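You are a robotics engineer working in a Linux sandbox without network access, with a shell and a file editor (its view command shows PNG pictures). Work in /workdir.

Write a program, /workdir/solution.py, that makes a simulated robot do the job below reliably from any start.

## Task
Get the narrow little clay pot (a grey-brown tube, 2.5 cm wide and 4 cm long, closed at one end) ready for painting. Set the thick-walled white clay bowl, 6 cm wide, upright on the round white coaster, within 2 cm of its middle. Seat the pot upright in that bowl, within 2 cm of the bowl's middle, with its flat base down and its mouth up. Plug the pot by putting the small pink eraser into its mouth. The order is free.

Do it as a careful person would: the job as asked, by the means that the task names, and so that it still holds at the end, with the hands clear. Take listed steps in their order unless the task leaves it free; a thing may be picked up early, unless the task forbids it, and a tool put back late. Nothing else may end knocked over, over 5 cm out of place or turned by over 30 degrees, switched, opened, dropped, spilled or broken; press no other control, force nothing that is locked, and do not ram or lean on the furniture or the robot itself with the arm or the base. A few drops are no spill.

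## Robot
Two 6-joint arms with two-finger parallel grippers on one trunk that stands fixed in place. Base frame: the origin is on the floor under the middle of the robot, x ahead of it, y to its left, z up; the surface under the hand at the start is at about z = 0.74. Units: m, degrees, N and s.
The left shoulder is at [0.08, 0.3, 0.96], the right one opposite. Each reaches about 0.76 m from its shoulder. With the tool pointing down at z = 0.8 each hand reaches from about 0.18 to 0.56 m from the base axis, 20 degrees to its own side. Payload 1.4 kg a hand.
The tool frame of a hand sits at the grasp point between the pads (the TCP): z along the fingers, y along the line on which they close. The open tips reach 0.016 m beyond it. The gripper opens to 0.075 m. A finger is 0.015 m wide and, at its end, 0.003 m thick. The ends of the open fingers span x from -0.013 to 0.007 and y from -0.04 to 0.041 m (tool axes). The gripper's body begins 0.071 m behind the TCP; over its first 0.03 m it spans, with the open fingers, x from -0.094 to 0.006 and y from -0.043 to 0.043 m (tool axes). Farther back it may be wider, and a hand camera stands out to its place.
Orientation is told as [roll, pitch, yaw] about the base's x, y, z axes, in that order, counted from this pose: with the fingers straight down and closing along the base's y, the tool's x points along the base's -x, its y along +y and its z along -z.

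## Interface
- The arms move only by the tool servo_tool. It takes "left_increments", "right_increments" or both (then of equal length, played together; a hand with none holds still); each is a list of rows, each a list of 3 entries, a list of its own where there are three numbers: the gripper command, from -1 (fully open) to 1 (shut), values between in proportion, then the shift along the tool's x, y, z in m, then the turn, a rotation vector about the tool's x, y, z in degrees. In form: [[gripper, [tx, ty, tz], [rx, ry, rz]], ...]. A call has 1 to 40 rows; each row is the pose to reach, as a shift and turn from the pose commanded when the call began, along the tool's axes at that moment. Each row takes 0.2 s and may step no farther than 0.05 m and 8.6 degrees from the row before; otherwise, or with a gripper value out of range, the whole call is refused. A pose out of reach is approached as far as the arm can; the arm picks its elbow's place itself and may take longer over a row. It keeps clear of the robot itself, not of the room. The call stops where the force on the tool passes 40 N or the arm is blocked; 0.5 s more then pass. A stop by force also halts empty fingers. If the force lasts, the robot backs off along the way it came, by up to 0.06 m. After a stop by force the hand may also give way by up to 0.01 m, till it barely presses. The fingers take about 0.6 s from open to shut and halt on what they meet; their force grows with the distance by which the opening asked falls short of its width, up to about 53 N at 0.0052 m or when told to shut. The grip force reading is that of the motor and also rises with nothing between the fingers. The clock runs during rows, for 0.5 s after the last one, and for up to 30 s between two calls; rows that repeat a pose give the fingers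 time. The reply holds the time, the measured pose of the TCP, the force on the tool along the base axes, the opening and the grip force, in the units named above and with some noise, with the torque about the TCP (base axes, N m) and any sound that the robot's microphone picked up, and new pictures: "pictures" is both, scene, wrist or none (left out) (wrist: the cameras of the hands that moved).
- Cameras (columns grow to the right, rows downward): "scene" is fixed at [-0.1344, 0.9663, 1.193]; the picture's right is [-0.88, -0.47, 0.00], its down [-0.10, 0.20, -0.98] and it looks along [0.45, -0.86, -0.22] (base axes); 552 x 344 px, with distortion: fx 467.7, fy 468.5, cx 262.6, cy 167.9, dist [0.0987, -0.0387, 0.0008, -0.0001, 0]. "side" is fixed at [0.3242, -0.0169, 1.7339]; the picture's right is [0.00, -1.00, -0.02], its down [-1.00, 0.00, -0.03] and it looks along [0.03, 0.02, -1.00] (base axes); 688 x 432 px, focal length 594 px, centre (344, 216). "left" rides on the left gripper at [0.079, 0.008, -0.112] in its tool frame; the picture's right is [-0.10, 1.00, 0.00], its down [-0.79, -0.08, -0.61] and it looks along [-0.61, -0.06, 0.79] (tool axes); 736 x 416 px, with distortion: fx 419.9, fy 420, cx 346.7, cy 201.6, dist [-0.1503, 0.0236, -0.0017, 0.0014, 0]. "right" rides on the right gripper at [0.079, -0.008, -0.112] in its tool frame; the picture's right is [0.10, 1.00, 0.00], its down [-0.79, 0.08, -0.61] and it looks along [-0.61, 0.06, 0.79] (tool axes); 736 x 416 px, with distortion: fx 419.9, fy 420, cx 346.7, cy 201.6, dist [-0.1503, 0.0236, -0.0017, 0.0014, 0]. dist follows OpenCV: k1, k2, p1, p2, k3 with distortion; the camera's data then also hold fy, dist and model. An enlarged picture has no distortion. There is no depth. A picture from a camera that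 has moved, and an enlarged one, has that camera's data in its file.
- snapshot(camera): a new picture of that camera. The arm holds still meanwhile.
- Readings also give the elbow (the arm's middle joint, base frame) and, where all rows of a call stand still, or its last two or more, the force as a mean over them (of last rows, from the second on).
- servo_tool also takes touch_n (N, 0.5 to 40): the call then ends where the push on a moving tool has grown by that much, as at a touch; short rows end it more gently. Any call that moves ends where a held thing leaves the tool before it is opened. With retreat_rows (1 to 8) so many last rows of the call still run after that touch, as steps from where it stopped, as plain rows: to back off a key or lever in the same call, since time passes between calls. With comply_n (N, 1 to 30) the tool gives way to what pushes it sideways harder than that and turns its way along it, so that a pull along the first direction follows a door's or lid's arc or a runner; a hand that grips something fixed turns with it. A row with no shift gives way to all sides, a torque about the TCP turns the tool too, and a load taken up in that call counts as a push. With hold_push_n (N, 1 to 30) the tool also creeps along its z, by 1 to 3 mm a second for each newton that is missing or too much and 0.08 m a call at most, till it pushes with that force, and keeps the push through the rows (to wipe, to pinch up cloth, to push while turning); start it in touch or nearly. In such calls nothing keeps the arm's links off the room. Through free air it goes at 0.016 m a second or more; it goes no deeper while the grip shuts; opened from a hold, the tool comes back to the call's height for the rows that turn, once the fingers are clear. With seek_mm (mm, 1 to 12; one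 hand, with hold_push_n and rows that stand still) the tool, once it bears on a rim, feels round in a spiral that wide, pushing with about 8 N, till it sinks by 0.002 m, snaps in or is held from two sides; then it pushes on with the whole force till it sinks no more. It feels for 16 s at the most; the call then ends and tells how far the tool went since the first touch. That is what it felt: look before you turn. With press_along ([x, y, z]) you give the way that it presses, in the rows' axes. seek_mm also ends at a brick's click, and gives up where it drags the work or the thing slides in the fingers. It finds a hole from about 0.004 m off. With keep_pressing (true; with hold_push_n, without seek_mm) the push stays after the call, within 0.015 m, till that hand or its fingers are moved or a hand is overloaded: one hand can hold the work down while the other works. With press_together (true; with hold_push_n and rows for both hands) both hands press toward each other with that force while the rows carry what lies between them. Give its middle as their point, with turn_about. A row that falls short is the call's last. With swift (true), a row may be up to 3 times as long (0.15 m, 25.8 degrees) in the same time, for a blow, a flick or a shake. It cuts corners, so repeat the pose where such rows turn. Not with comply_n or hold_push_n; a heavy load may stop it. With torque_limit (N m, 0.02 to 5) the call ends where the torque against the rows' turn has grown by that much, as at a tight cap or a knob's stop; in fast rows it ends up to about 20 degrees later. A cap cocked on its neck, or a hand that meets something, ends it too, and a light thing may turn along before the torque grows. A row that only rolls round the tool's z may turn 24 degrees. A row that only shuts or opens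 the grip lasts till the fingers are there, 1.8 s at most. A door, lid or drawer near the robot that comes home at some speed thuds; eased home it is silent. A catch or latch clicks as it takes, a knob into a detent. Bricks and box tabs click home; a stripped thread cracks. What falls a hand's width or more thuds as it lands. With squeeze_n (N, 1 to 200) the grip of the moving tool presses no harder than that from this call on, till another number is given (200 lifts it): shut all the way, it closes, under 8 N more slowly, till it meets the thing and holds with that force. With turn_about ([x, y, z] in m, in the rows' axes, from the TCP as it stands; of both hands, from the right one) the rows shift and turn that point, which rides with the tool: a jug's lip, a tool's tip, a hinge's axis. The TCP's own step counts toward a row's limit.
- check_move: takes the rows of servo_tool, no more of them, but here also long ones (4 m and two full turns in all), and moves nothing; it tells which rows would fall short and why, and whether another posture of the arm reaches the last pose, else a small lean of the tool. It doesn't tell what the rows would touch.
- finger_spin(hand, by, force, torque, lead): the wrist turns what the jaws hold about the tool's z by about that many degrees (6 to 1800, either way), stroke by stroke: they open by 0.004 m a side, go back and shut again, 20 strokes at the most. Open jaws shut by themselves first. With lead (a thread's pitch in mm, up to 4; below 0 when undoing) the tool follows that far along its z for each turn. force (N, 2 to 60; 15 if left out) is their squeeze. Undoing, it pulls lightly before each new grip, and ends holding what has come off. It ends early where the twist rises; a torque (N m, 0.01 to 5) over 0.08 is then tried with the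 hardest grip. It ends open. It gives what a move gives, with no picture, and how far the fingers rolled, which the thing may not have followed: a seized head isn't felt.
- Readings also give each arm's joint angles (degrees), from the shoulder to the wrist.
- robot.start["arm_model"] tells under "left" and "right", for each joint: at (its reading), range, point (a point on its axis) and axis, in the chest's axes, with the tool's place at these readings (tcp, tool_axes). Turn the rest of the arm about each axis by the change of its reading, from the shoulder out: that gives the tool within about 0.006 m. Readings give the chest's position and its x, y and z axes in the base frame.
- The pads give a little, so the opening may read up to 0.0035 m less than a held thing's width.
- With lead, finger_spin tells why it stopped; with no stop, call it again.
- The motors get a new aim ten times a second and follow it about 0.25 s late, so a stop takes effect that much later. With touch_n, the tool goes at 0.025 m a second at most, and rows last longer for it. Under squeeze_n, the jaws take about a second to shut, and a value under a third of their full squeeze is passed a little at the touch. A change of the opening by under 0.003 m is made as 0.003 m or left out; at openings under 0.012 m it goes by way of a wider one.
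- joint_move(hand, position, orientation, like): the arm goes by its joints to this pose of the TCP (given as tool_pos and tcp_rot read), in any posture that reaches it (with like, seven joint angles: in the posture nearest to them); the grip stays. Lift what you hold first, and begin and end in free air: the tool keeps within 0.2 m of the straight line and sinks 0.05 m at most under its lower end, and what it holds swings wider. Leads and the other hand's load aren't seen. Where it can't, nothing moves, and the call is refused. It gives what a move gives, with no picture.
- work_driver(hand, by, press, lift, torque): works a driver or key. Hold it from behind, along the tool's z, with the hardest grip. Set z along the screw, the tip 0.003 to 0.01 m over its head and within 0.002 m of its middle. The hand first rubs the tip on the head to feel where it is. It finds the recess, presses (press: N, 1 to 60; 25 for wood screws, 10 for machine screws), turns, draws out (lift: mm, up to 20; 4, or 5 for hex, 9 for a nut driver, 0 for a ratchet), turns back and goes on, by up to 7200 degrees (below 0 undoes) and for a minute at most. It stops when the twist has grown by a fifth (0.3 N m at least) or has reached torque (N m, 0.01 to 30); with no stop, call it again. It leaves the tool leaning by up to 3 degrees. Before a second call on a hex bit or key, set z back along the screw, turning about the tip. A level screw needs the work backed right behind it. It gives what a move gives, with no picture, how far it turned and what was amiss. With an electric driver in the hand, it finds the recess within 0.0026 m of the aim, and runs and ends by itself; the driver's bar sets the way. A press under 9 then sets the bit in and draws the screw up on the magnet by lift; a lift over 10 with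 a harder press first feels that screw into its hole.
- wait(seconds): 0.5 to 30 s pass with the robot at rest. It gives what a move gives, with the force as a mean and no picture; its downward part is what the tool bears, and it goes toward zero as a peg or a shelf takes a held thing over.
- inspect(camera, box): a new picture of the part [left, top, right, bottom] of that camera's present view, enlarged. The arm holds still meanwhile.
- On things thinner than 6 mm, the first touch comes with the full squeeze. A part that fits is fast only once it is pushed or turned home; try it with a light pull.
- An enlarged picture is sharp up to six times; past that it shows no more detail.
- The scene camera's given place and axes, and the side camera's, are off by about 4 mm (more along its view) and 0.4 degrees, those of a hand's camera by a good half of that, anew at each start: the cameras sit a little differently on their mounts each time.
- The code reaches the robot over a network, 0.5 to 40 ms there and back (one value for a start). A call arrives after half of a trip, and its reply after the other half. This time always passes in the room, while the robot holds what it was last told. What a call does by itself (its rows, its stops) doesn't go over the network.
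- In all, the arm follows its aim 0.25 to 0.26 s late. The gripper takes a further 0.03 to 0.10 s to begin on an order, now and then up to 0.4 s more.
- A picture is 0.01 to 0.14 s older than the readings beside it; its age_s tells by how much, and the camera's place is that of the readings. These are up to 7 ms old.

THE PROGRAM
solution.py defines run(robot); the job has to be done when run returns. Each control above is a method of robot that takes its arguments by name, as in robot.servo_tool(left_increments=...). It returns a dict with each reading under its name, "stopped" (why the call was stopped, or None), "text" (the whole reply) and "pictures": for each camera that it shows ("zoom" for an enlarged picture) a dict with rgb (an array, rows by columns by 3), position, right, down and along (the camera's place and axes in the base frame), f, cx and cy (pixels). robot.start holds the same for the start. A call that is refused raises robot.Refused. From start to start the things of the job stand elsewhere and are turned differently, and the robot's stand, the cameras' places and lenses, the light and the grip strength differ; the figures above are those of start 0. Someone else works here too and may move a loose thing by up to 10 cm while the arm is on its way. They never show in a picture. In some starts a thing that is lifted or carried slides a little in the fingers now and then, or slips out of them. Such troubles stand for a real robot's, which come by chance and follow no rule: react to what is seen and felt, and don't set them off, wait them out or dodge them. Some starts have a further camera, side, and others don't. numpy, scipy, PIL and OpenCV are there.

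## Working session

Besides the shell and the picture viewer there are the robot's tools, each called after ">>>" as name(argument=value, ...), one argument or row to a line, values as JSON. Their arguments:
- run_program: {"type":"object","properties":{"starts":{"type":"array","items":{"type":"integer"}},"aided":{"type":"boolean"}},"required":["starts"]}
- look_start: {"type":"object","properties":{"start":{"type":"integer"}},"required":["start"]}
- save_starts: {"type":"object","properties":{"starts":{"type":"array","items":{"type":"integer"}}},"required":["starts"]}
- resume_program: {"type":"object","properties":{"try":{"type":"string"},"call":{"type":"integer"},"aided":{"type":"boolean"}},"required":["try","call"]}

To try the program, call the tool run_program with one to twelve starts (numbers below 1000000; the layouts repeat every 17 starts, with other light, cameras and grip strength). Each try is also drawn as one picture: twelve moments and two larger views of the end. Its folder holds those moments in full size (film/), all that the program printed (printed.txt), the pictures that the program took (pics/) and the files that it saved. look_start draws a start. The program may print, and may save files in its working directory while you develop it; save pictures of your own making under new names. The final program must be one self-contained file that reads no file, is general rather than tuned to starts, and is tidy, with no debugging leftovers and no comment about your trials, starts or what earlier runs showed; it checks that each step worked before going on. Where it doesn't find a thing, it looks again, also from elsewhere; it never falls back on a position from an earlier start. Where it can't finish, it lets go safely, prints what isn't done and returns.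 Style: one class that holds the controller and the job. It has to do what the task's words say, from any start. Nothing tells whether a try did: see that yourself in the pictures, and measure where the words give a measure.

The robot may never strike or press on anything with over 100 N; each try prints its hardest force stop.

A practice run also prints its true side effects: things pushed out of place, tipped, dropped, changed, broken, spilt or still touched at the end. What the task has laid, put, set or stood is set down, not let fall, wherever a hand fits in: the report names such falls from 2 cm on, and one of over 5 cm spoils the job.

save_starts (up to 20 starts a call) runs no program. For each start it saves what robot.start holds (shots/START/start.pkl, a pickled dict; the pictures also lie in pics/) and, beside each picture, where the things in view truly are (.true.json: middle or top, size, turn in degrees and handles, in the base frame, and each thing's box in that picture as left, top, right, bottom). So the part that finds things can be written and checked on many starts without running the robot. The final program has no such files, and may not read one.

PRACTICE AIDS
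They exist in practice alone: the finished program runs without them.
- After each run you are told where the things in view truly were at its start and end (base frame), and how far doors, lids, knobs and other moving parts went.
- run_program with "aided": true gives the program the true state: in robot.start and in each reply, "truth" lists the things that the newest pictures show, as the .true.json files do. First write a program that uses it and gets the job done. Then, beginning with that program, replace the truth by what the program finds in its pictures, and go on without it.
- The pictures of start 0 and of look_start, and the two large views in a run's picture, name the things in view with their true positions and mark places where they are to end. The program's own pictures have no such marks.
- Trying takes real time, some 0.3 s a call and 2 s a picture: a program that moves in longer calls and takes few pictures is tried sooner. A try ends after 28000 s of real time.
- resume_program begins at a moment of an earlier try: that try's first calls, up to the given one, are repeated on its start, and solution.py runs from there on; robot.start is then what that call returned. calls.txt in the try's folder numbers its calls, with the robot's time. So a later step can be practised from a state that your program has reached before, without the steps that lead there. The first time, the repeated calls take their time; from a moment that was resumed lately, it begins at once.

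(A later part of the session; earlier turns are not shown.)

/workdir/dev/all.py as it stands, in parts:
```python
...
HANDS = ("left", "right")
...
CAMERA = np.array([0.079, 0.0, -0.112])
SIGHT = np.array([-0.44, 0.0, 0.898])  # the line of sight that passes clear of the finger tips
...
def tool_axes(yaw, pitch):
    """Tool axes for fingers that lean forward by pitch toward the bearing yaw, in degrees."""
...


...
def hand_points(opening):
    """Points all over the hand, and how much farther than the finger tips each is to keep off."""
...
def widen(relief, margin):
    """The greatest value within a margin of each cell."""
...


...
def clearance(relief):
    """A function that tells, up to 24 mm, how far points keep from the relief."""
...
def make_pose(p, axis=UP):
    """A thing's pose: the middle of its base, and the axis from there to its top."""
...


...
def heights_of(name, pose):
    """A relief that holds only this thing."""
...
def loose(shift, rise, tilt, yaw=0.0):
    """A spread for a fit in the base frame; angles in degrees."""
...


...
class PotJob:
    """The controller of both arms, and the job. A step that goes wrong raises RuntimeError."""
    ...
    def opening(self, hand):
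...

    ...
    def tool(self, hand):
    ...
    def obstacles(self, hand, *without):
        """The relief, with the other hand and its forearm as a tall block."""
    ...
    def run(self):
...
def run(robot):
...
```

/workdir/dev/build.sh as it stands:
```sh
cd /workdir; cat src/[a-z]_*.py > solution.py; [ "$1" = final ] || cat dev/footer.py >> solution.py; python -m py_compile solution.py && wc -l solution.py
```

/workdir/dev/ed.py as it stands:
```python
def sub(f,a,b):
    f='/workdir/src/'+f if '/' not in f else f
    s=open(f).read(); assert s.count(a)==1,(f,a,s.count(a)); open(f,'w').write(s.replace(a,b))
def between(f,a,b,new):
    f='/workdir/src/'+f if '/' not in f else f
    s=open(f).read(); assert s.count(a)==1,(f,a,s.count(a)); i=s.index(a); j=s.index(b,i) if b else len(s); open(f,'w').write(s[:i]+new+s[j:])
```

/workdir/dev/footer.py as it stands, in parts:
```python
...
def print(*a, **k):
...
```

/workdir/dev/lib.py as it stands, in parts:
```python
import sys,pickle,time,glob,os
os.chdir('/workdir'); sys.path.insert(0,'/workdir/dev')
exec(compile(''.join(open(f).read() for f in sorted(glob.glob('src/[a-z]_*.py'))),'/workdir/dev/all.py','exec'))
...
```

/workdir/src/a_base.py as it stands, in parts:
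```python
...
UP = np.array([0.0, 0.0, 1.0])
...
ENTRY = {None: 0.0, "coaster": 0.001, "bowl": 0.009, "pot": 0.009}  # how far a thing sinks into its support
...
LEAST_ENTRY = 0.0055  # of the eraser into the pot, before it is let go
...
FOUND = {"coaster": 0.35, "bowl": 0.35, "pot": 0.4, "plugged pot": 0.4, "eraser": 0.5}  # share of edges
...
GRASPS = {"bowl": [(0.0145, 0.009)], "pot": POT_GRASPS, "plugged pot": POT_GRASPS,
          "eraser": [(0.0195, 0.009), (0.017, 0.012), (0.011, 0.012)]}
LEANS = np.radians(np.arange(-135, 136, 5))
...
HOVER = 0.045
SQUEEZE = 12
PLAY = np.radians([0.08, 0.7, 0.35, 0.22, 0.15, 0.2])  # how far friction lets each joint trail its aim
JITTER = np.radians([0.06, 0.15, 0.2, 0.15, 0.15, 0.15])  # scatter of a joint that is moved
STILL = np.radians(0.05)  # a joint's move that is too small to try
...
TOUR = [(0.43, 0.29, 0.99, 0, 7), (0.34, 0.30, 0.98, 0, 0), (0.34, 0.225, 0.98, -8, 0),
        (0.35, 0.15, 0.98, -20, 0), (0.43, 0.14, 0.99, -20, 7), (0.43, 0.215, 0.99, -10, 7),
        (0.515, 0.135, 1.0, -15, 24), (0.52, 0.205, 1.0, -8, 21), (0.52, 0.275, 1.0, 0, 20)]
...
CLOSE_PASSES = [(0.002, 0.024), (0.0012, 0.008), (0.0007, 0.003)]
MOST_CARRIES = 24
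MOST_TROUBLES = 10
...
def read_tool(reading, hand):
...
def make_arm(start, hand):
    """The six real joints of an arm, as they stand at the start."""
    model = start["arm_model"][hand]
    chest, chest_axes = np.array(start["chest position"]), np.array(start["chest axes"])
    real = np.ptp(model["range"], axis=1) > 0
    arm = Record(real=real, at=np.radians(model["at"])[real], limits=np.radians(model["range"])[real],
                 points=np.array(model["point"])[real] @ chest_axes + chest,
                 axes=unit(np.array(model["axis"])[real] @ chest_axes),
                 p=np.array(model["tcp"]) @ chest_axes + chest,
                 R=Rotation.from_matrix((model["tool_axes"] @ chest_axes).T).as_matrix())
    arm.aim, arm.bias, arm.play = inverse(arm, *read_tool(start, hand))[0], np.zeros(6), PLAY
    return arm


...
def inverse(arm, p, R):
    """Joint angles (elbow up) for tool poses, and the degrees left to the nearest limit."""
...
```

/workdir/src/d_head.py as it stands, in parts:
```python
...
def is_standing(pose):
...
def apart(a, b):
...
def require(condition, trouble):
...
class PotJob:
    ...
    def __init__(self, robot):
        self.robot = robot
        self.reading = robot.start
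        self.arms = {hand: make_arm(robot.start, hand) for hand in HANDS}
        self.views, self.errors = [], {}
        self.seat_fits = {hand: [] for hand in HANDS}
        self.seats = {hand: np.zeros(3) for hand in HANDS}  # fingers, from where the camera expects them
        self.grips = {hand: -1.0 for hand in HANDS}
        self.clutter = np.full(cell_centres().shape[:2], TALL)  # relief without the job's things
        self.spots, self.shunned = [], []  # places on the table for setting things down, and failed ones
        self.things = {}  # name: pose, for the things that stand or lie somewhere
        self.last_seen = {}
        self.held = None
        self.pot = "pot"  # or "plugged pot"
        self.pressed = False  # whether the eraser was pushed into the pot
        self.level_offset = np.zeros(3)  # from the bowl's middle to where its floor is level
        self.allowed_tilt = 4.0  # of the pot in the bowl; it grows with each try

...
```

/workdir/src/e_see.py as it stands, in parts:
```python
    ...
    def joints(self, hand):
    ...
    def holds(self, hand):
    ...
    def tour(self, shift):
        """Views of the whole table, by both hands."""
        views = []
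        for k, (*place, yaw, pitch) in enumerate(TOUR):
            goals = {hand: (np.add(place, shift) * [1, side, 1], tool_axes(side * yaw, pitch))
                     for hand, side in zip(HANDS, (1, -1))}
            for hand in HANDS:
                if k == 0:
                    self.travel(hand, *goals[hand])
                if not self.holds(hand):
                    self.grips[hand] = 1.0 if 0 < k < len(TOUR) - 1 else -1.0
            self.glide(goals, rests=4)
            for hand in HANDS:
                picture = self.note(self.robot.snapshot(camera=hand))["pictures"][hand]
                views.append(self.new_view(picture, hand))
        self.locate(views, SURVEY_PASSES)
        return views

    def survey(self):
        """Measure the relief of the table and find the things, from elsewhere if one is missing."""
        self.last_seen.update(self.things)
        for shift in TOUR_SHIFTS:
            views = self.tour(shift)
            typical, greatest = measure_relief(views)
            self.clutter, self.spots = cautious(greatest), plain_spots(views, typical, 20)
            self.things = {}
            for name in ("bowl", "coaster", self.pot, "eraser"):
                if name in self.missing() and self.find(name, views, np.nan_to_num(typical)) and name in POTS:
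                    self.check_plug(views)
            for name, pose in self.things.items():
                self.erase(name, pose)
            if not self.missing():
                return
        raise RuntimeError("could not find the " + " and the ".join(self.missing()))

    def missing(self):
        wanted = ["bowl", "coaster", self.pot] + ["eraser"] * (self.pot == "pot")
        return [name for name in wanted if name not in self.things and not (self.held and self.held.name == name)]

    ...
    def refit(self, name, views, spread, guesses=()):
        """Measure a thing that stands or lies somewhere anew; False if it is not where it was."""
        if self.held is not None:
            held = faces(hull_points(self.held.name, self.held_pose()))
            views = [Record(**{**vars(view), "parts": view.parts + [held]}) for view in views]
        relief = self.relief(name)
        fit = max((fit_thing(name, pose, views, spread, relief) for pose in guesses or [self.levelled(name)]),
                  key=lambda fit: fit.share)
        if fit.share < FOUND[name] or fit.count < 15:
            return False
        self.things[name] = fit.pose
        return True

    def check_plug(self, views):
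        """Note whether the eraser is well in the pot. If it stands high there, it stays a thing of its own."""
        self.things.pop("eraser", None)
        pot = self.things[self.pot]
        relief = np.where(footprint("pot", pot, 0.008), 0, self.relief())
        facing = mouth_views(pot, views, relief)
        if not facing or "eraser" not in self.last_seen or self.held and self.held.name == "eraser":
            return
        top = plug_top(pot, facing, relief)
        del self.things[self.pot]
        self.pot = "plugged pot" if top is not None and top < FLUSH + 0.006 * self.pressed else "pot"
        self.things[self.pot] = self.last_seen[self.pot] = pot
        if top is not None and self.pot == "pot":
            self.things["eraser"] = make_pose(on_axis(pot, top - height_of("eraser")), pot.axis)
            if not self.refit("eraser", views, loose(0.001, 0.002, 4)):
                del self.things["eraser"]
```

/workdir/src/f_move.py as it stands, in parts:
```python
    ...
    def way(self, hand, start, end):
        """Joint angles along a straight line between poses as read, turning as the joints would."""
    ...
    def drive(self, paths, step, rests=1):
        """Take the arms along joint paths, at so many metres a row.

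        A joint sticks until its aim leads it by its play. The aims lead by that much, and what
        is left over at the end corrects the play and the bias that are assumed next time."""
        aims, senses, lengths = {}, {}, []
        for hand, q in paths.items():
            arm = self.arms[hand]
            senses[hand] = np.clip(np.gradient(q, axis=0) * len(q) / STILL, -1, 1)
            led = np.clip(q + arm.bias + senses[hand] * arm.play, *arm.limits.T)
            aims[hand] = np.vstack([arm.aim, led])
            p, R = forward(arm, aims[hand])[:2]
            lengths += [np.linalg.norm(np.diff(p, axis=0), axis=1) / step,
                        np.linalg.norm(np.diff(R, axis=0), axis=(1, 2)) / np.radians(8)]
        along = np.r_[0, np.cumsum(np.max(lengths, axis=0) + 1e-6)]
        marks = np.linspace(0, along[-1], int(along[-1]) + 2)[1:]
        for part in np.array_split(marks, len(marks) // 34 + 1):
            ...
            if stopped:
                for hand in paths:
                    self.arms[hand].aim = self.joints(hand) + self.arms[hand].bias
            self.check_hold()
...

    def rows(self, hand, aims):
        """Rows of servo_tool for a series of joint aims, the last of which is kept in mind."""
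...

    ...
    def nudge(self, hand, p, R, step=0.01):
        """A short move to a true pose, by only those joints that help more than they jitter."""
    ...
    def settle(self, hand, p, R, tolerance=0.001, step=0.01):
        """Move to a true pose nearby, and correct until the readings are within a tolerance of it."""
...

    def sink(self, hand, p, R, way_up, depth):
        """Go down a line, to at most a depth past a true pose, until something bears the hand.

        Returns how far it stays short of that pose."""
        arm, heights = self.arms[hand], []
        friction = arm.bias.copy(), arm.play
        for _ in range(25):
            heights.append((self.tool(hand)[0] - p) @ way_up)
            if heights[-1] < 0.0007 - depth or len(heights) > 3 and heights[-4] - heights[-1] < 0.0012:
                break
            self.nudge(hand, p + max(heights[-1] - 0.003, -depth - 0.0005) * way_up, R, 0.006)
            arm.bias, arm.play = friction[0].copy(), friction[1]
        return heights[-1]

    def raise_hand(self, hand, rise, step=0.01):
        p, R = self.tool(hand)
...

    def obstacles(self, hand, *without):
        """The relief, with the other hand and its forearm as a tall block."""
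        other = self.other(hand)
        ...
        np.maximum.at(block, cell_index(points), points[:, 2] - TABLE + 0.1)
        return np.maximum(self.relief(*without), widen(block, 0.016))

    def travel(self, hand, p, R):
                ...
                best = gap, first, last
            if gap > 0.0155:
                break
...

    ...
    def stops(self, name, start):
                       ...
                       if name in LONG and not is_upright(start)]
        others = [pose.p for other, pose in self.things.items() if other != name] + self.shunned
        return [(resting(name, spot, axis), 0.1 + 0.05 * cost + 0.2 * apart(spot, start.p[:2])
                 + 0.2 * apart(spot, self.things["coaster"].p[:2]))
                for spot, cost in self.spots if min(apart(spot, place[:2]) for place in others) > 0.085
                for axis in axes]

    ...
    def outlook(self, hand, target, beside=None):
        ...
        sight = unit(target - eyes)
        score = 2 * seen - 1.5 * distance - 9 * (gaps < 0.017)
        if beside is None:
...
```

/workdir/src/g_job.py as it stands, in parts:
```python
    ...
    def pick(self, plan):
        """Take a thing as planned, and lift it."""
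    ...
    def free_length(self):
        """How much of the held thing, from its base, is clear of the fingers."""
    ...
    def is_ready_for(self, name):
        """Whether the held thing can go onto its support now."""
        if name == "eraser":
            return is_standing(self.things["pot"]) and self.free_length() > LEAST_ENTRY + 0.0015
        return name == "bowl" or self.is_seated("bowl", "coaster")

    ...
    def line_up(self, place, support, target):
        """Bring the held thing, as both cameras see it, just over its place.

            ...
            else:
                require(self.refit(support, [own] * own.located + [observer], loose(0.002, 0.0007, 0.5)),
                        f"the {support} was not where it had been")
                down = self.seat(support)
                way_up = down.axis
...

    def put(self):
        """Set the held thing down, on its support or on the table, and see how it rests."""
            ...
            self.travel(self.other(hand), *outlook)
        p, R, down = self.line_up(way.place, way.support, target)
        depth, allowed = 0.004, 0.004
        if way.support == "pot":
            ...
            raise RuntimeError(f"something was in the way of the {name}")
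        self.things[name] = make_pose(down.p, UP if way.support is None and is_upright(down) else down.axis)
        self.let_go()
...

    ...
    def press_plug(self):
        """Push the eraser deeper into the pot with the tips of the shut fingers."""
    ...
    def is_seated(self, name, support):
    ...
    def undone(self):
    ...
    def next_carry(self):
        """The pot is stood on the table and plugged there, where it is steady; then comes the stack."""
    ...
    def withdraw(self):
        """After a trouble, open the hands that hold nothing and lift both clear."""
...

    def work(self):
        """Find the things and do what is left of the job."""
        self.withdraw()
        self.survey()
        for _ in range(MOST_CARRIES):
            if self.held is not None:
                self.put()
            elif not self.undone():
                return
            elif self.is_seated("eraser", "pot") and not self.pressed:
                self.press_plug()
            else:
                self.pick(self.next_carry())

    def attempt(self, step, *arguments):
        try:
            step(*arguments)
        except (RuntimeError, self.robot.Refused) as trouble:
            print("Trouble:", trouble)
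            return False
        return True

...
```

View /tmp/a.png

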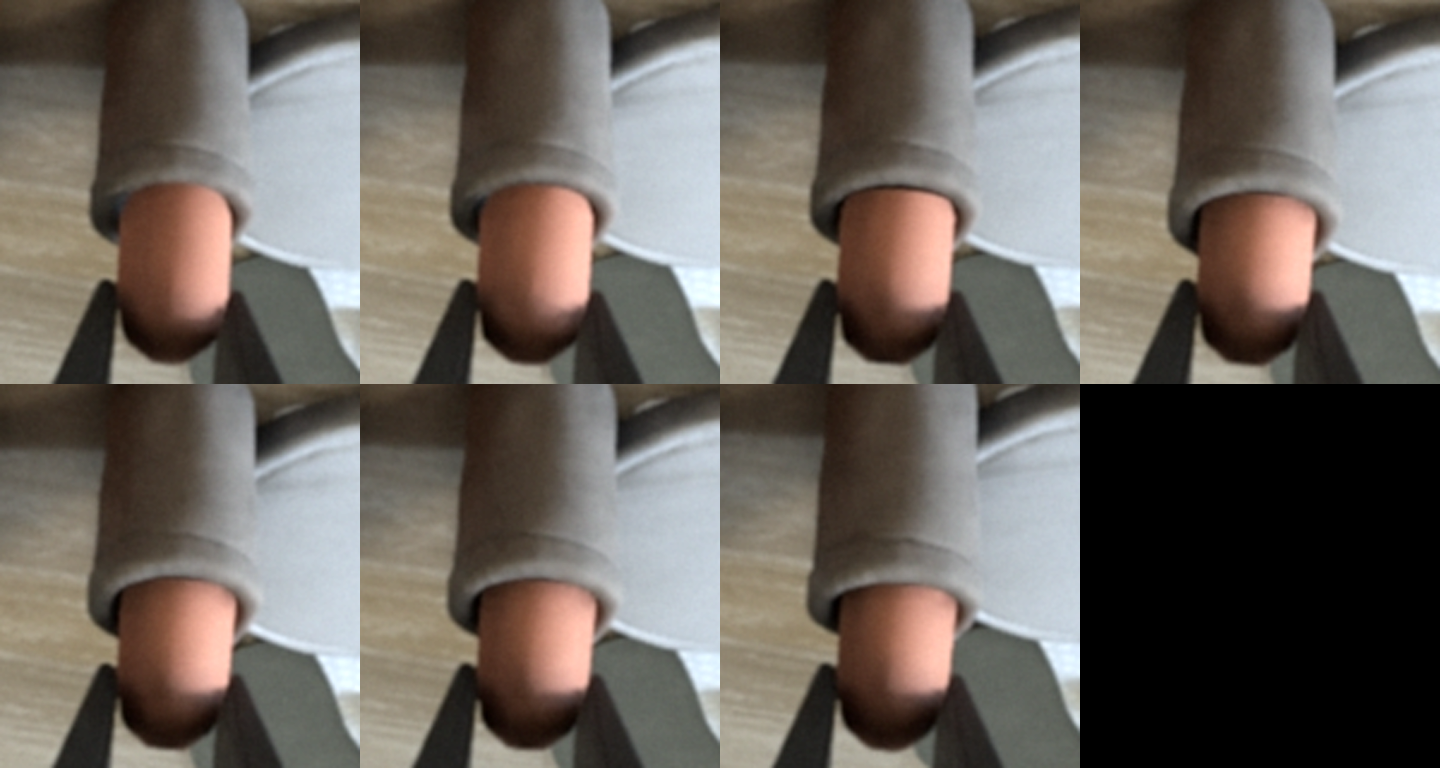

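```bash
cd /workdir; python - <<'E'
import cv2
a=cv2.imread('runs/016_start7/fits0.jpg'); b=cv2.imread('runs/016_start1/fits0.jpg')
import numpy as np
cv2.imwrite('/tmp/a.png',cv2.resize(np.vstack([a[:480],b[:960]]),None,fx=.7,fy=.7,interpolation=cv2.INTER_AREA))
E
grep -n "glide" runs/016_start7/log.txt | sed -n 1,14p | sed 's/  */ /g' | cut -c1-150; cat dev/tplan.py | head -30
```

```text
7: glide l to [330. 340. 240.] by [-193. 63.1 -14.7] miss [ 3.1 -2.3 -0.1] 0.2 F [ 3.8 -0.7 0.5] w 74.6 
9: glide r to [501.3 43.4 71.6] by [ -12.1 322.7 -182.9] miss [ 1. -0.9 2.7] 0.7 F [-3.4 -3. 0.2] w 31.7 
12: glide r to [501.3 43.7 44.7] by [ -1.1 2.9 -26.3] miss [0.9 0.1 0.9] 0.4 F [-10.2 -10.3 0.6] w 31.7 
16: glide r to [501.3 43.7 26.8] by [ -1.1 -0.6 -18.6] miss [-1.4 -0.5 0. ] 0.4 F [0.6 1.9 1.3] w 31.7 
21: glide r to [504.4 46.6 51. ] by [ 0. 0. 20.] miss [-0.7 -0.7 -3.2] 0.4 F [ 1.6 0.9 -2.5] w 15.6 
26: glide r to [503.5 46. 57.4] by [ 0. 0. 10.] miss [-0.1 0.1 -1. ] 0.1 F [ 1. 0.8 -1.6] w 15.6 
27: glide r to [ 405.7 -208.4 93.6] by [ -97.7 -254.4 37.2] miss [0.2 1.8 0.4] 0.2 F [ 3.5 0.6 -1.8] w 15.6 
31: glide r to [ 404.7 -209.2 75.6] by [ -0.4 -2.6 -18.5] miss [-0.5 0.1 -1.3] 1.0 F [0.3 1.2 2.3] w 15.6 
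42: glide r to [ 404.6 -208.3 97.7] by [ 0. 0. 30.] miss [ 3.2 -0.2 1. ] 0.2 F [ 0.5 0.7 -2.6] w 15.6 
50: glide r to [ 580.7 -143.1 133.7] by [ 60.2 131.5 -125. ] miss [-3. 1.5 3.6] 0.2 F [-5.2 -2.7 0.1] w 15.6 
51: glide r to [ 580.7 -143.1 53.7] by [ 3. -1.5 -83.6] miss [ 2.4 0.4 -0.9] 0.3 F [1.6 0.6 0.5] w 15.6 
54: glide r to [ 579.9 -143.7 35.9] by [ -3.6 -1.6 -17.5] miss [-0.8 0.8 0.5] 0.1 F [ 0.7 -0.1 3. ] w 15.6 
60: glide r to [ 579.3 -143.1 75.6] by [ 0. 0. 45.] miss [-0.5 -0.2 -5.3] 0.2 F [ 0.1 -0.3 -1.9] w 31.7 
65: glide l to [330. 340. 240.] by [-187.7 62.8 -18.5] miss [-0.1 -0. 0.5] 0.4 F [ 3.8 -0.4 1.4] w 74.9 
from lib import *
def load(run):
    J=PotJob(Record(start=pickle.load(open(f'runs/{run}/log.pkl','rb'))[0][1])); J.__dict__.update(pickle.load(open(f'runs/{run}/job.pkl','rb'))); return J
def desc(R):
    return 'z%s x%s'%(R[:,2],R[:,0])
for run in sys.argv[1:] or ['005_start3','005_start11','005_start14','005_start15','005_start4','005_start10']:
    J=load(run); print(run,{k:(middle(k,v),v.axis) if k=='pot' else v.p for k,v in J.things.items()})
    for k in range(8):
        t0=time.time(); pl=J.next_carry()
        if pl is None: print('   end',time.time()-t0); break
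        lean=np.degrees(np.arctan2(-pl.grip.axis[0],-pl.grip.axis[2]))
        print('  ',pl.name,pl.hand,'lean %.0f'%lean,'grip',pl.grip.p*1e3,desc(pl.R),'->',middle(pl.name,pl.place),pl.place.axis,pl.final,'v %.2f t %.1f'%(pl.value,time.time()-t0))
        J.things[pl.name]=pl.place
```

View /tmp/a.png

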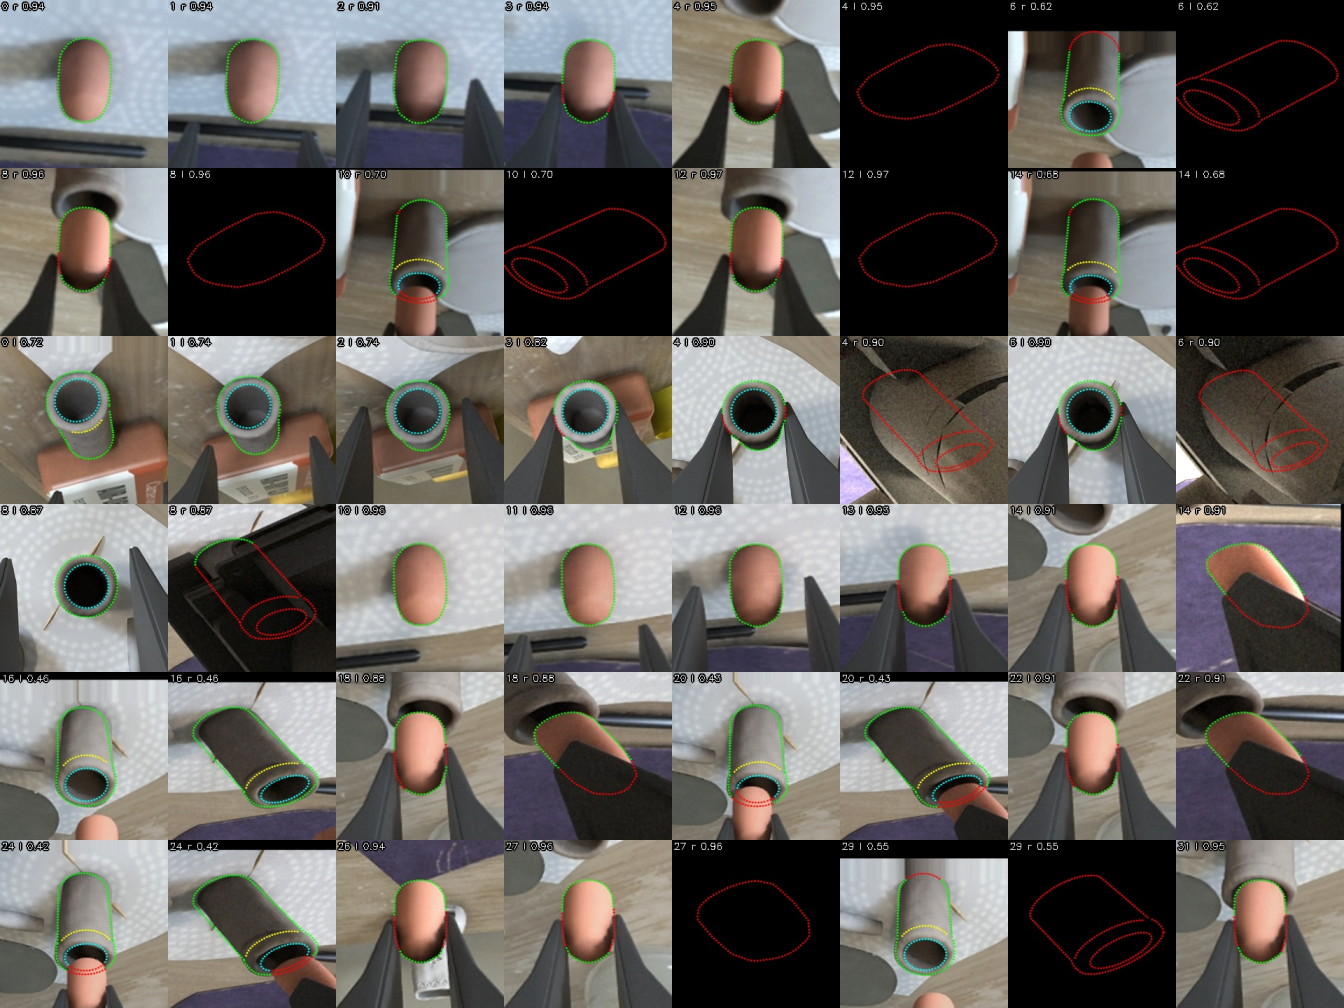

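```bash
cd /workdir; cat dev/lib.py | head -20; cat > dev/state.py <<'E'
from lib import *
def load(run,dump=0,call=None):
    start=pickle.load(open('/workdir/shots/%d/start.pkl'%(int(run.split('start')[1]) if int(run.split('start')[1])<37 else 0),'rb'))
    J=PotJob(Record(start=start)); S=pickle.load(open(f'/workdir/runs/{run}/state{dump}.pkl','rb')); arms=J.arms
    J.__dict__.update(S)
    for h in HANDS: J.arms[h]=Record(**{**vars(arms[h]),**vars(S['arms'][h])})
    if call:
        C=pickle.load(open(f'/workdir/runs/{run}/cmd.pkl','rb'))
        J.reading=[c[2] for c in C[:call] if 'left_tool_pos' in c[2]][-1]
    return J
E
cat > /tmp/t1.py <<'E'
import sys; sys.path.insert(0,'/workdir/dev')
from state import *
J=load('016_start7',0,75)
target=J.things['pot'].p+[0,0,.047]; hand='left'; print(target,J.tool('right')[0],J.tool('left')[0])
self=J
shoulder = self.arms[hand].points[0]
bearing = np.degrees(np.arctan2(*(target - shoulder)[1::-1]))
yaw, pitch, distance = (a.ravel() for a in np.meshgrid(np.arange(-70, 71, 10), np.arange(-10, 46, 5), np.arange(0.19, 0.45, 0.025)))
R = tool_axes(bearing + yaw, pitch)
eyes = target - distance[:, None] * (R @ SIGHT)
p = eyes - R @ CAMERA
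room=self.room(hand, p, R); good=room>4; print(bearing,good.sum(),room.max(), np.degrees(J.arms[hand].limits))
points, margins = hand_points(self.opening(hand))
gaps = (clearance(self.obstacles(hand))(p[:, None] + points @ np.swapaxes(R, 1, 2)) - margins).min(1)
print((gaps[good]>.017).sum())
for k in np.nonzero(good)[0][::7][:20]: print(yaw[k],pitch[k],distance[k],p[k],gaps[k],room[k])
E
python /tmp/t1.py
```

```text
import sys,pickle,time,glob,os
os.chdir('/workdir'); sys.path.insert(0,'/workdir/dev')
exec(compile(''.join(open(f).read() for f in sorted(glob.glob('src/[a-z]_*.py'))),'/workdir/dev/all.py','exec'))
open('dev/all.py','w').write(''.join(open(f).read() for f in sorted(glob.glob('src/[a-z]_*.py'))))
from tile import tile
np.set_printoptions(precision=2,suppress=True,linewidth=200)
def show(G):
    im=cv2.applyColorMap(np.clip(np.nan_to_num(G)/.05*200+30,0,255).astype(np.uint8),cv2.COLORMAP_TURBO); im[np.isnan(G)]=0
    return np.ascontiguousarray(im[::-1,::-1,::-1])
NAMES={'coaster':'round clay coaster','bowl':'clay pinch bowl','pot':'tall clay pot','eraser':'pink eraser'}
[ 0.41 -0.21  0.79] [ 0.4  -0.21  0.81] [0.33 0.34 0.98]
-55.52702190602381 550 47.63308928855286 [[-148.  173.]
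 [ -88.  118.]
 [   2.  175.]
 [ -88.   88.]
 [   2.  178.]
 [-118.  118.]]
0
-30 20 0.38999999999999996 [ 0.4  -0.04  0.98] 0.015000000208616257 4.848969674742768
-20 20 0.4149999999999999 [ 0.36 -0.03  1.  ] 0.015000000208616257 12.828905694055823
-10 20 0.4149999999999999 [ 0.33 -0.04  1.  ] 0.015000000208616257 16.46961050425221
0 20 0.4149999999999999 [ 0.3  -0.05  1.  ] 0.015000000208616257 17.667192930834474
10 20 0.4149999999999999 [ 0.28 -0.07  1.  ] 0.010527512751145579 16.63453048340605
20 20 0.43999999999999995 [ 0.24 -0.09  1.01] 0.005283244744657383 13.709917391474399
-40 25 0.4149999999999999 [ 0.43 -0.    0.98] 0.015000000208616257 5.629420710851006
-30 25 0.38999999999999996 [ 0.39 -0.02  0.96] 0.015000000208616257 15.659949746769737
-20 25 0.33999999999999997 [ 0.37 -0.07  0.93] 0.010991558738573699 18.32827267343979
-10 25 0.29 [ 0.36 -0.11  0.9 ] -0.13804119376391713 16.231282561505605
0 25 0.24 [ 0.37 -0.15  0.87] -0.2655421793460846 9.57385835473134
0 25 0.4149999999999999 [ 0.29 -0.04  0.98] 0.015000000208616257 26.86265854726757
10 25 0.365 [ 0.29 -0.09  0.95] -0.001097516092376816 23.16893321650263
20 25 0.31499999999999995 [ 0.31 -0.13  0.92] -0.1620311588048935 16.51739116468441
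30 25 0.29 [ 0.31 -0.16  0.9 ] -0.21776619569307018 9.23567178292852
40 25 0.33999999999999997 [ 0.27 -0.17  0.93] -0.21439852783062333 4.7945846767419456
-40 30 0.31499999999999995 [ 0.42 -0.07  0.9 ] 0.0049472657107671346 11.328809092782176
-30 30 0.24 [ 0.4  -0.13  0.86] -0.18065297154635732 10.685716535499669
-30 30 0.4149999999999999 [0.39 0.01 0.96] 0.015000000208616257 23.73792000414326
-20 30 0.31499999999999995 [ 0.37 -0.08  0.9 ] 0.010527512751145579 23.542328656140416
```

```bash
cd /workdir; grep -n -B14 -A4 "coaster did not stay" runs/016_start7/log.txt | grep -v "glide" | sed 's/  */ /g; s/\[ /[/g' | cut -c1-220; cat dev/resurvey.py | head -30
```

```text
355- look r [-0.4 0.8 0.8] 0.2 l [0. 0. 0.1] 0.0 {'bowl': ([0.427, -0.159, 0.778], 2)}
356- fit#138 bowl share 0.91 n 47 moved [0.5 0.1 0.3] turned 0.5 tilt 0.6 base [426.8 -160.6 27. ]
357- fit#140 coaster share 0.48 n 49 moved [-0.5 0.1 -0.1] turned 0.2 tilt 0.2 base [429. -160.9 -0.1]
359- settle r by [2.1 -0.5 -15.7] miss [-0.4 -0.1 -0.6] 0.3 calls 2
360- look r [-0.1 0.4 -0.1] 0.1 l [-0. 0. 0.1] 0.0 {'bowl': ([0.429, -0.159, 0.761], 2)}
361- fit#142 bowl share 0.91 n 32 moved [-0.3 -0.2 -0.3] turned 0.2 tilt 0.3 base [428.4 -160.9 10.4]
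362- fit#144 coaster share 0.49 n 39 moved [-0.2 -1.5 0.1] turned 0.1 tilt 0.1 base [428.8 -162.4 0.1]
363- sink -0.3 [0.8 0.2 1.2] [2.6 1. -0.3] [2.2 2. -0.8] [3.8 1.4 -0.8] [3.9 2.4 -0.3]
364- fingers r 73.2 -> 72.8 force 0.0 
366- look l [0. 0. 0.] 0.0 r [0.2 -0.2 -0. ] 0.1 {'bowl': ([0.434, -0.159, 0.757], 0), 'coaster': ([0.431, -0.16, 0.744], 0)}
367- fit#146 bowl share 0.71 n 76 moved [3.8 -0.6 1.4] turned 1.1 tilt 1.1 base [432.6 -163.2 7.9]
368- fit#148 coaster share 0.43 n 14 moved [0.9 -1.5 -0.4] turned 0.1 tilt 0.1 base [429.7 -163.9 -0.4]
369:Trouble: the coaster did not stay in place
371- find bowl True | 0.68-0.03 n755 [434 -159 756] t1 | 0.46-0.14 n756 [437 -158 750] t0 | 0.33-0.16 n749 [682 432 750] t0
372- find coaster True | 0.50-0.10 n621 [430 -160 743] t1 | 0.37-0.20 n569 [432 -167 743] t1 | 0.22-0.21 n861 [609 95 743] t0
373- find plugged pot True | 0.63-0.09 n630 [409 -208 763] t1 | 0.25-0.15 n637 [426 -147 758] t89 | 0.21-0.15 n542 [428 -147 757] t89
from lib import *
ims=[]
for run in ['005_start3','005_start11','005_start14','005_start15','005_start4','005_start10']:
    L=pickle.load(open(f'runs/{run}/log.pkl','rb')); S=[(r,s) for t,r,s in L if t=='survey']
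    J=PotJob(Record(start=L[0][1])); it=iter(S)
    def glide(*a,**k): J.cur,J.reading=next(it)
    J.glide=glide; J.travel=lambda *a:0; J.robot.snapshot=lambda camera:{'pictures':J.cur['pictures']}
    t0=time.time(); J.survey(TOUR); t1=time.time()
    J.reading=L[0][1]
    im=show(J.relief())
    for sp,c in J.spots:
        i,j=cell_index(sp); cv2.putText(im,'%.1f'%c,(im.shape[1]-j-10,im.shape[0]-i+4),0,.35,(255,255,255))
    ims.append(im)
    del J.glide,J.travel,J.robot,J.cur; pickle.dump(vars(J),open(f'runs/{run}/job.pkl','wb'))
tile(ims,'view/a.png',3,500)
```

```bash
cd /workdir; rm -rf src_016; cp -r src src_016; cat > /tmp/e.py <<'E'
import sys; sys.path.insert(0,'/workdir/dev')
from ed import *
# friction model
sub('a_base.py','''PLAY = np.radians([0.08, 0.7, 0.35, 0.22, 0.15, 0.2])  # how far friction lets each joint trail its aim
''','''PLAY = np.radians([0.08, 0.76, 0.38, 0.2, 0.15, 0.2])  # how far friction lets each joint trail its aim
SAG = np.radians([0.0, -0.14, -0.12, 0.0, 0.0, 0.0])  # from each joint to the middle of that play
''')
sub('a_base.py','''    arm.aim, arm.bias, arm.play = inverse(arm, *read_tool(start, hand))[0], np.zeros(6), PLAY
''','''    arm.aim, arm.bias = inverse(arm, *read_tool(start, hand))[0], SAG
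''')
sub('a_base.py','SQUEEZE = 12','SQUEEZE = 20\nWIDE_BERTH = 0.0145  # a clearance of the hand that leaves nothing to wish for')
sub('a_base.py','"eraser": [(0.0195, 0.009), (0.017, 0.012), (0.011, 0.012)]','"eraser": [(0.018, 0.009), (0.017, 0.012), (0.011, 0.012)]')
sub('f_move.py','''A joint sticks until its aim leads it by its play. The aims lead by that much, and what
        is left over at the end corrects the play and the bias that are assumed next time."""''',
'''A joint sticks until its aim leads it by its play. The aims lead by that much, and for a
        while by more where a joint has stayed stuck."""''')
sub('f_move.py','senses[hand] * arm.play, *arm','senses[hand] * PLAY, *arm')
between('f_move.py','''        for hand in paths:
            arm, sense = self.arms[hand], np.trunc''','''    def rows(''','''        for hand, q in paths.items():
            arm, sense, lack = self.arms[hand], np.trunc(senses[hand][-1]), q[-1] - self.joints(hand)
            stuck = sense * lack > 0.6 * np.abs(q[-1] - q[0])
            boost = sense * np.minimum(0.4 * np.abs(lack) + STILL, 5 * STILL)
            arm.bias = np.where(stuck, arm.bias + boost, SAG + 0.7 * (arm.bias - SAG))

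''')
between('f_move.py','    def sink(','    def raise_hand','''    def sink(self, hand, p, R, way_up, depth):
        """Go down a line, to at most a depth past a true pose, until something bears the hand.

        Returns how far it stays short of that pose."""
        height, stalls = (self.tool(hand)[0] - p) @ way_up, 0
        while height > 0.0007 - depth and stalls < (3 if height > 0.0015 else 1):
            self.nudge(hand, p + max(height - 0.003, -depth - 0.0005) * way_up, R, 0.006)
            before, height = height, (self.tool(hand)[0] - p) @ way_up
            stalls += before - height < 0.0008
        self.arms[hand].bias = SAG
        return height

''')
sub('f_move.py','if gap > 0.0155:','if gap > WIDE_BERTH:')
sub('f_move.py','9 * (gaps < 0.017)','9 * (gaps < WIDE_BERTH)')
sub('f_move.py','''        others = [pose.p for other, pose in self.things.items() if other != name] + self.shunned
''','''        others = [(pose.p, 0.16 if other in self.lost else 0.085) for other, pose in self.things.items()
                  if other != name] + [(place, 0.06) for place in self.shunned]
''')
sub('f_move.py','''if min(apart(spot, place[:2]) for place in others) > 0.085
''','''if all(apart(spot, place[:2]) > gap for place, gap in others)
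''')
sub('f_move.py','''        return np.maximum(self.relief(*without), widen(block, 0.016))
''','''        relief = np.maximum(self.relief(), widen(block, 0.016))
        for name in self.lost & set(self.things):
            relief = np.maximum(relief, widen(heights_of(name, self.things[name]), 0.1))
        return relief
''')
sub('f_move.py','''    def obstacles(self, hand, *without):
        """The relief, with the other hand and its forearm as a tall block."""''','''    def obstacles(self, hand):
        """The relief, with the other hand and its forearm as a tall block, and wherever a lost thing may be."""''')
sub('d_head.py','''        self.last_seen = {}
''','''        self.last_seen = {}
        self.lost = set()  # things that were not where they had been
        self.surveyed = False  # whether all has gone as expected since the last survey
''')
sub('e_see.py','''            self.things = {}
''','''            self.things, self.lost = {}, set()
''')
sub('e_see.py','''            if not self.missing():
                return
''','''            self.surveyed = not self.missing()
            if self.surveyed:
                return
''')
sub('e_see.py','''        if fit.share < FOUND[name] or fit.count < 15:
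            return False
''','''        if fit.share < FOUND[name] or fit.count < 15:
            self.lost.add(name)
            return False
''')
sub('g_job.py','''        if name == "eraser":
            return is_standing(self.things["pot"]) and self.free_length() > LEAST_ENTRY + 0.0015
''','''        if self.lost:
            return False
        if name == "eraser":
            return is_standing(self.things["pot"]) and LEAST_ENTRY + 0.001 < self.free_length() < 0.0155
''')
sub('g_job.py','''                require(self.refit(support, [own] * own.located + [observer], loose(0.002, 0.0007, 0.5)),
                        f"the {support} was not where it had been")
''','''                spread = loose(0.002, 0.0007, 1.5 if support == "pot" else 0.5)
                require(self.refit(support, [own] * own.located + [observer], spread),
                        f"the {support} was not where it had been")
''')
between('g_job.py','''        p, R, down = self.line_up(way.place, way.support, target)
''','''        self.things[name] = make_pose(down.p, UP if''','''        down = self.insert(target) if way.support == "pot" else self.lower(way, target)
''')
sub('g_job.py','''    def put(self):''','''    def lower(self, way, target):
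        """Lower the held thing until its place bears it. Returns its pose there."""
        p, R, down = self.line_up(way.place, way.support, target)
        if self.sink(self.held.hand, p, R, down.axis if way.support else UP, 0.003) > 0.004:
            self.shunned += [down.p] * (way.support is None)
            raise RuntimeError(f"something was in the way of the {self.held.name}")
        return down

    def insert(self, target):
        """Bring the eraser into the pot's mouth, lifting it off again whenever it catches on the rim."""
        hand, self.pressed = self.held.hand, False
        for _ in range(6):
            p, R, down = self.line_up(None, "pot", target)
            entry = ENTRY["pot"] - self.sink(hand, p, R, down.axis, self.free_length() - ENTRY["pot"] - 0.001)
            if entry > LEAST_ENTRY:
                return down
            self.settle(hand, p + (ENTRY["pot"] + 0.005) * down.axis, R, 0.0015)
        raise RuntimeError("the eraser kept catching on the rim of the pot")

    def put(self):''')
between('g_job.py','    def work(self):','    def attempt','''    def work(self):
        """Find the things and do what is left of the job. What is held is put down first."""
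        self.withdraw()
        for _ in range(MOST_STEPS):
            if self.held is not None:
                self.put()
            elif not self.surveyed:
                self.survey()
            elif not self.undone():
                return
            elif self.is_seated("eraser", "pot") and not self.pressed:
                self.press_plug()
            else:
                self.pick(self.next_carry())

''')
sub('g_job.py','''            print("Trouble:", trouble)
''','''            print("Trouble:", trouble)
            self.surveyed = False
''')
sub('a_base.py','MOST_CARRIES = 24','MOST_STEPS = 26')
# held things no longer go on a tour
sub('e_see.py','''                if not self.holds(hand):
                    self.grips[hand] = 1.0 if 0 < k < len(TOUR) - 1 else -1.0
''','''                self.grips[hand] = 1.0 if 0 < k < len(TOUR) - 1 else -1.0
''')
sub('e_see.py','''        return [name for name in wanted if name not in self.things and not (self.held and self.held.name == name)]''','''        return [name for name in wanted if name not in self.things]''')
sub('e_see.py',''' or "eraser" not in self.last_seen or self.held and self.held.name == "eraser":''',''' or "eraser" not in self.last_seen:''')
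E
python /tmp/e.py; grep -n "obstacles(\|\.play\|MOST_CARR" src/*.py dev/footer.py; sh dev/build.sh
```

```text
src/f_move.py:110:    def obstacles(self, hand):
src/f_move.py:126:        clear = clearance(self.obstacles(hand))
src/f_move.py:250:        gaps = (clearance(self.obstacles(hand))(p[:, None] + points @ np.swapaxes(R, 1, 2)) - margins).min(1)
1978 solution.py
```

```bash
cd /workdir; cat > /tmp/e.py <<'E'
import sys; sys.path.insert(0,'/workdir/dev')
from ed import *
sub('e_see.py','''            self.things, self.lost = {}, set()
''','''            self.things = {}
''')
sub('e_see.py','''            self.surveyed = not self.missing()
''','''            self.lost, self.surveyed = set(), not self.missing()
''')
E
python /tmp/e.py; sh dev/build.sh
```

```text
1978 solution.py
```

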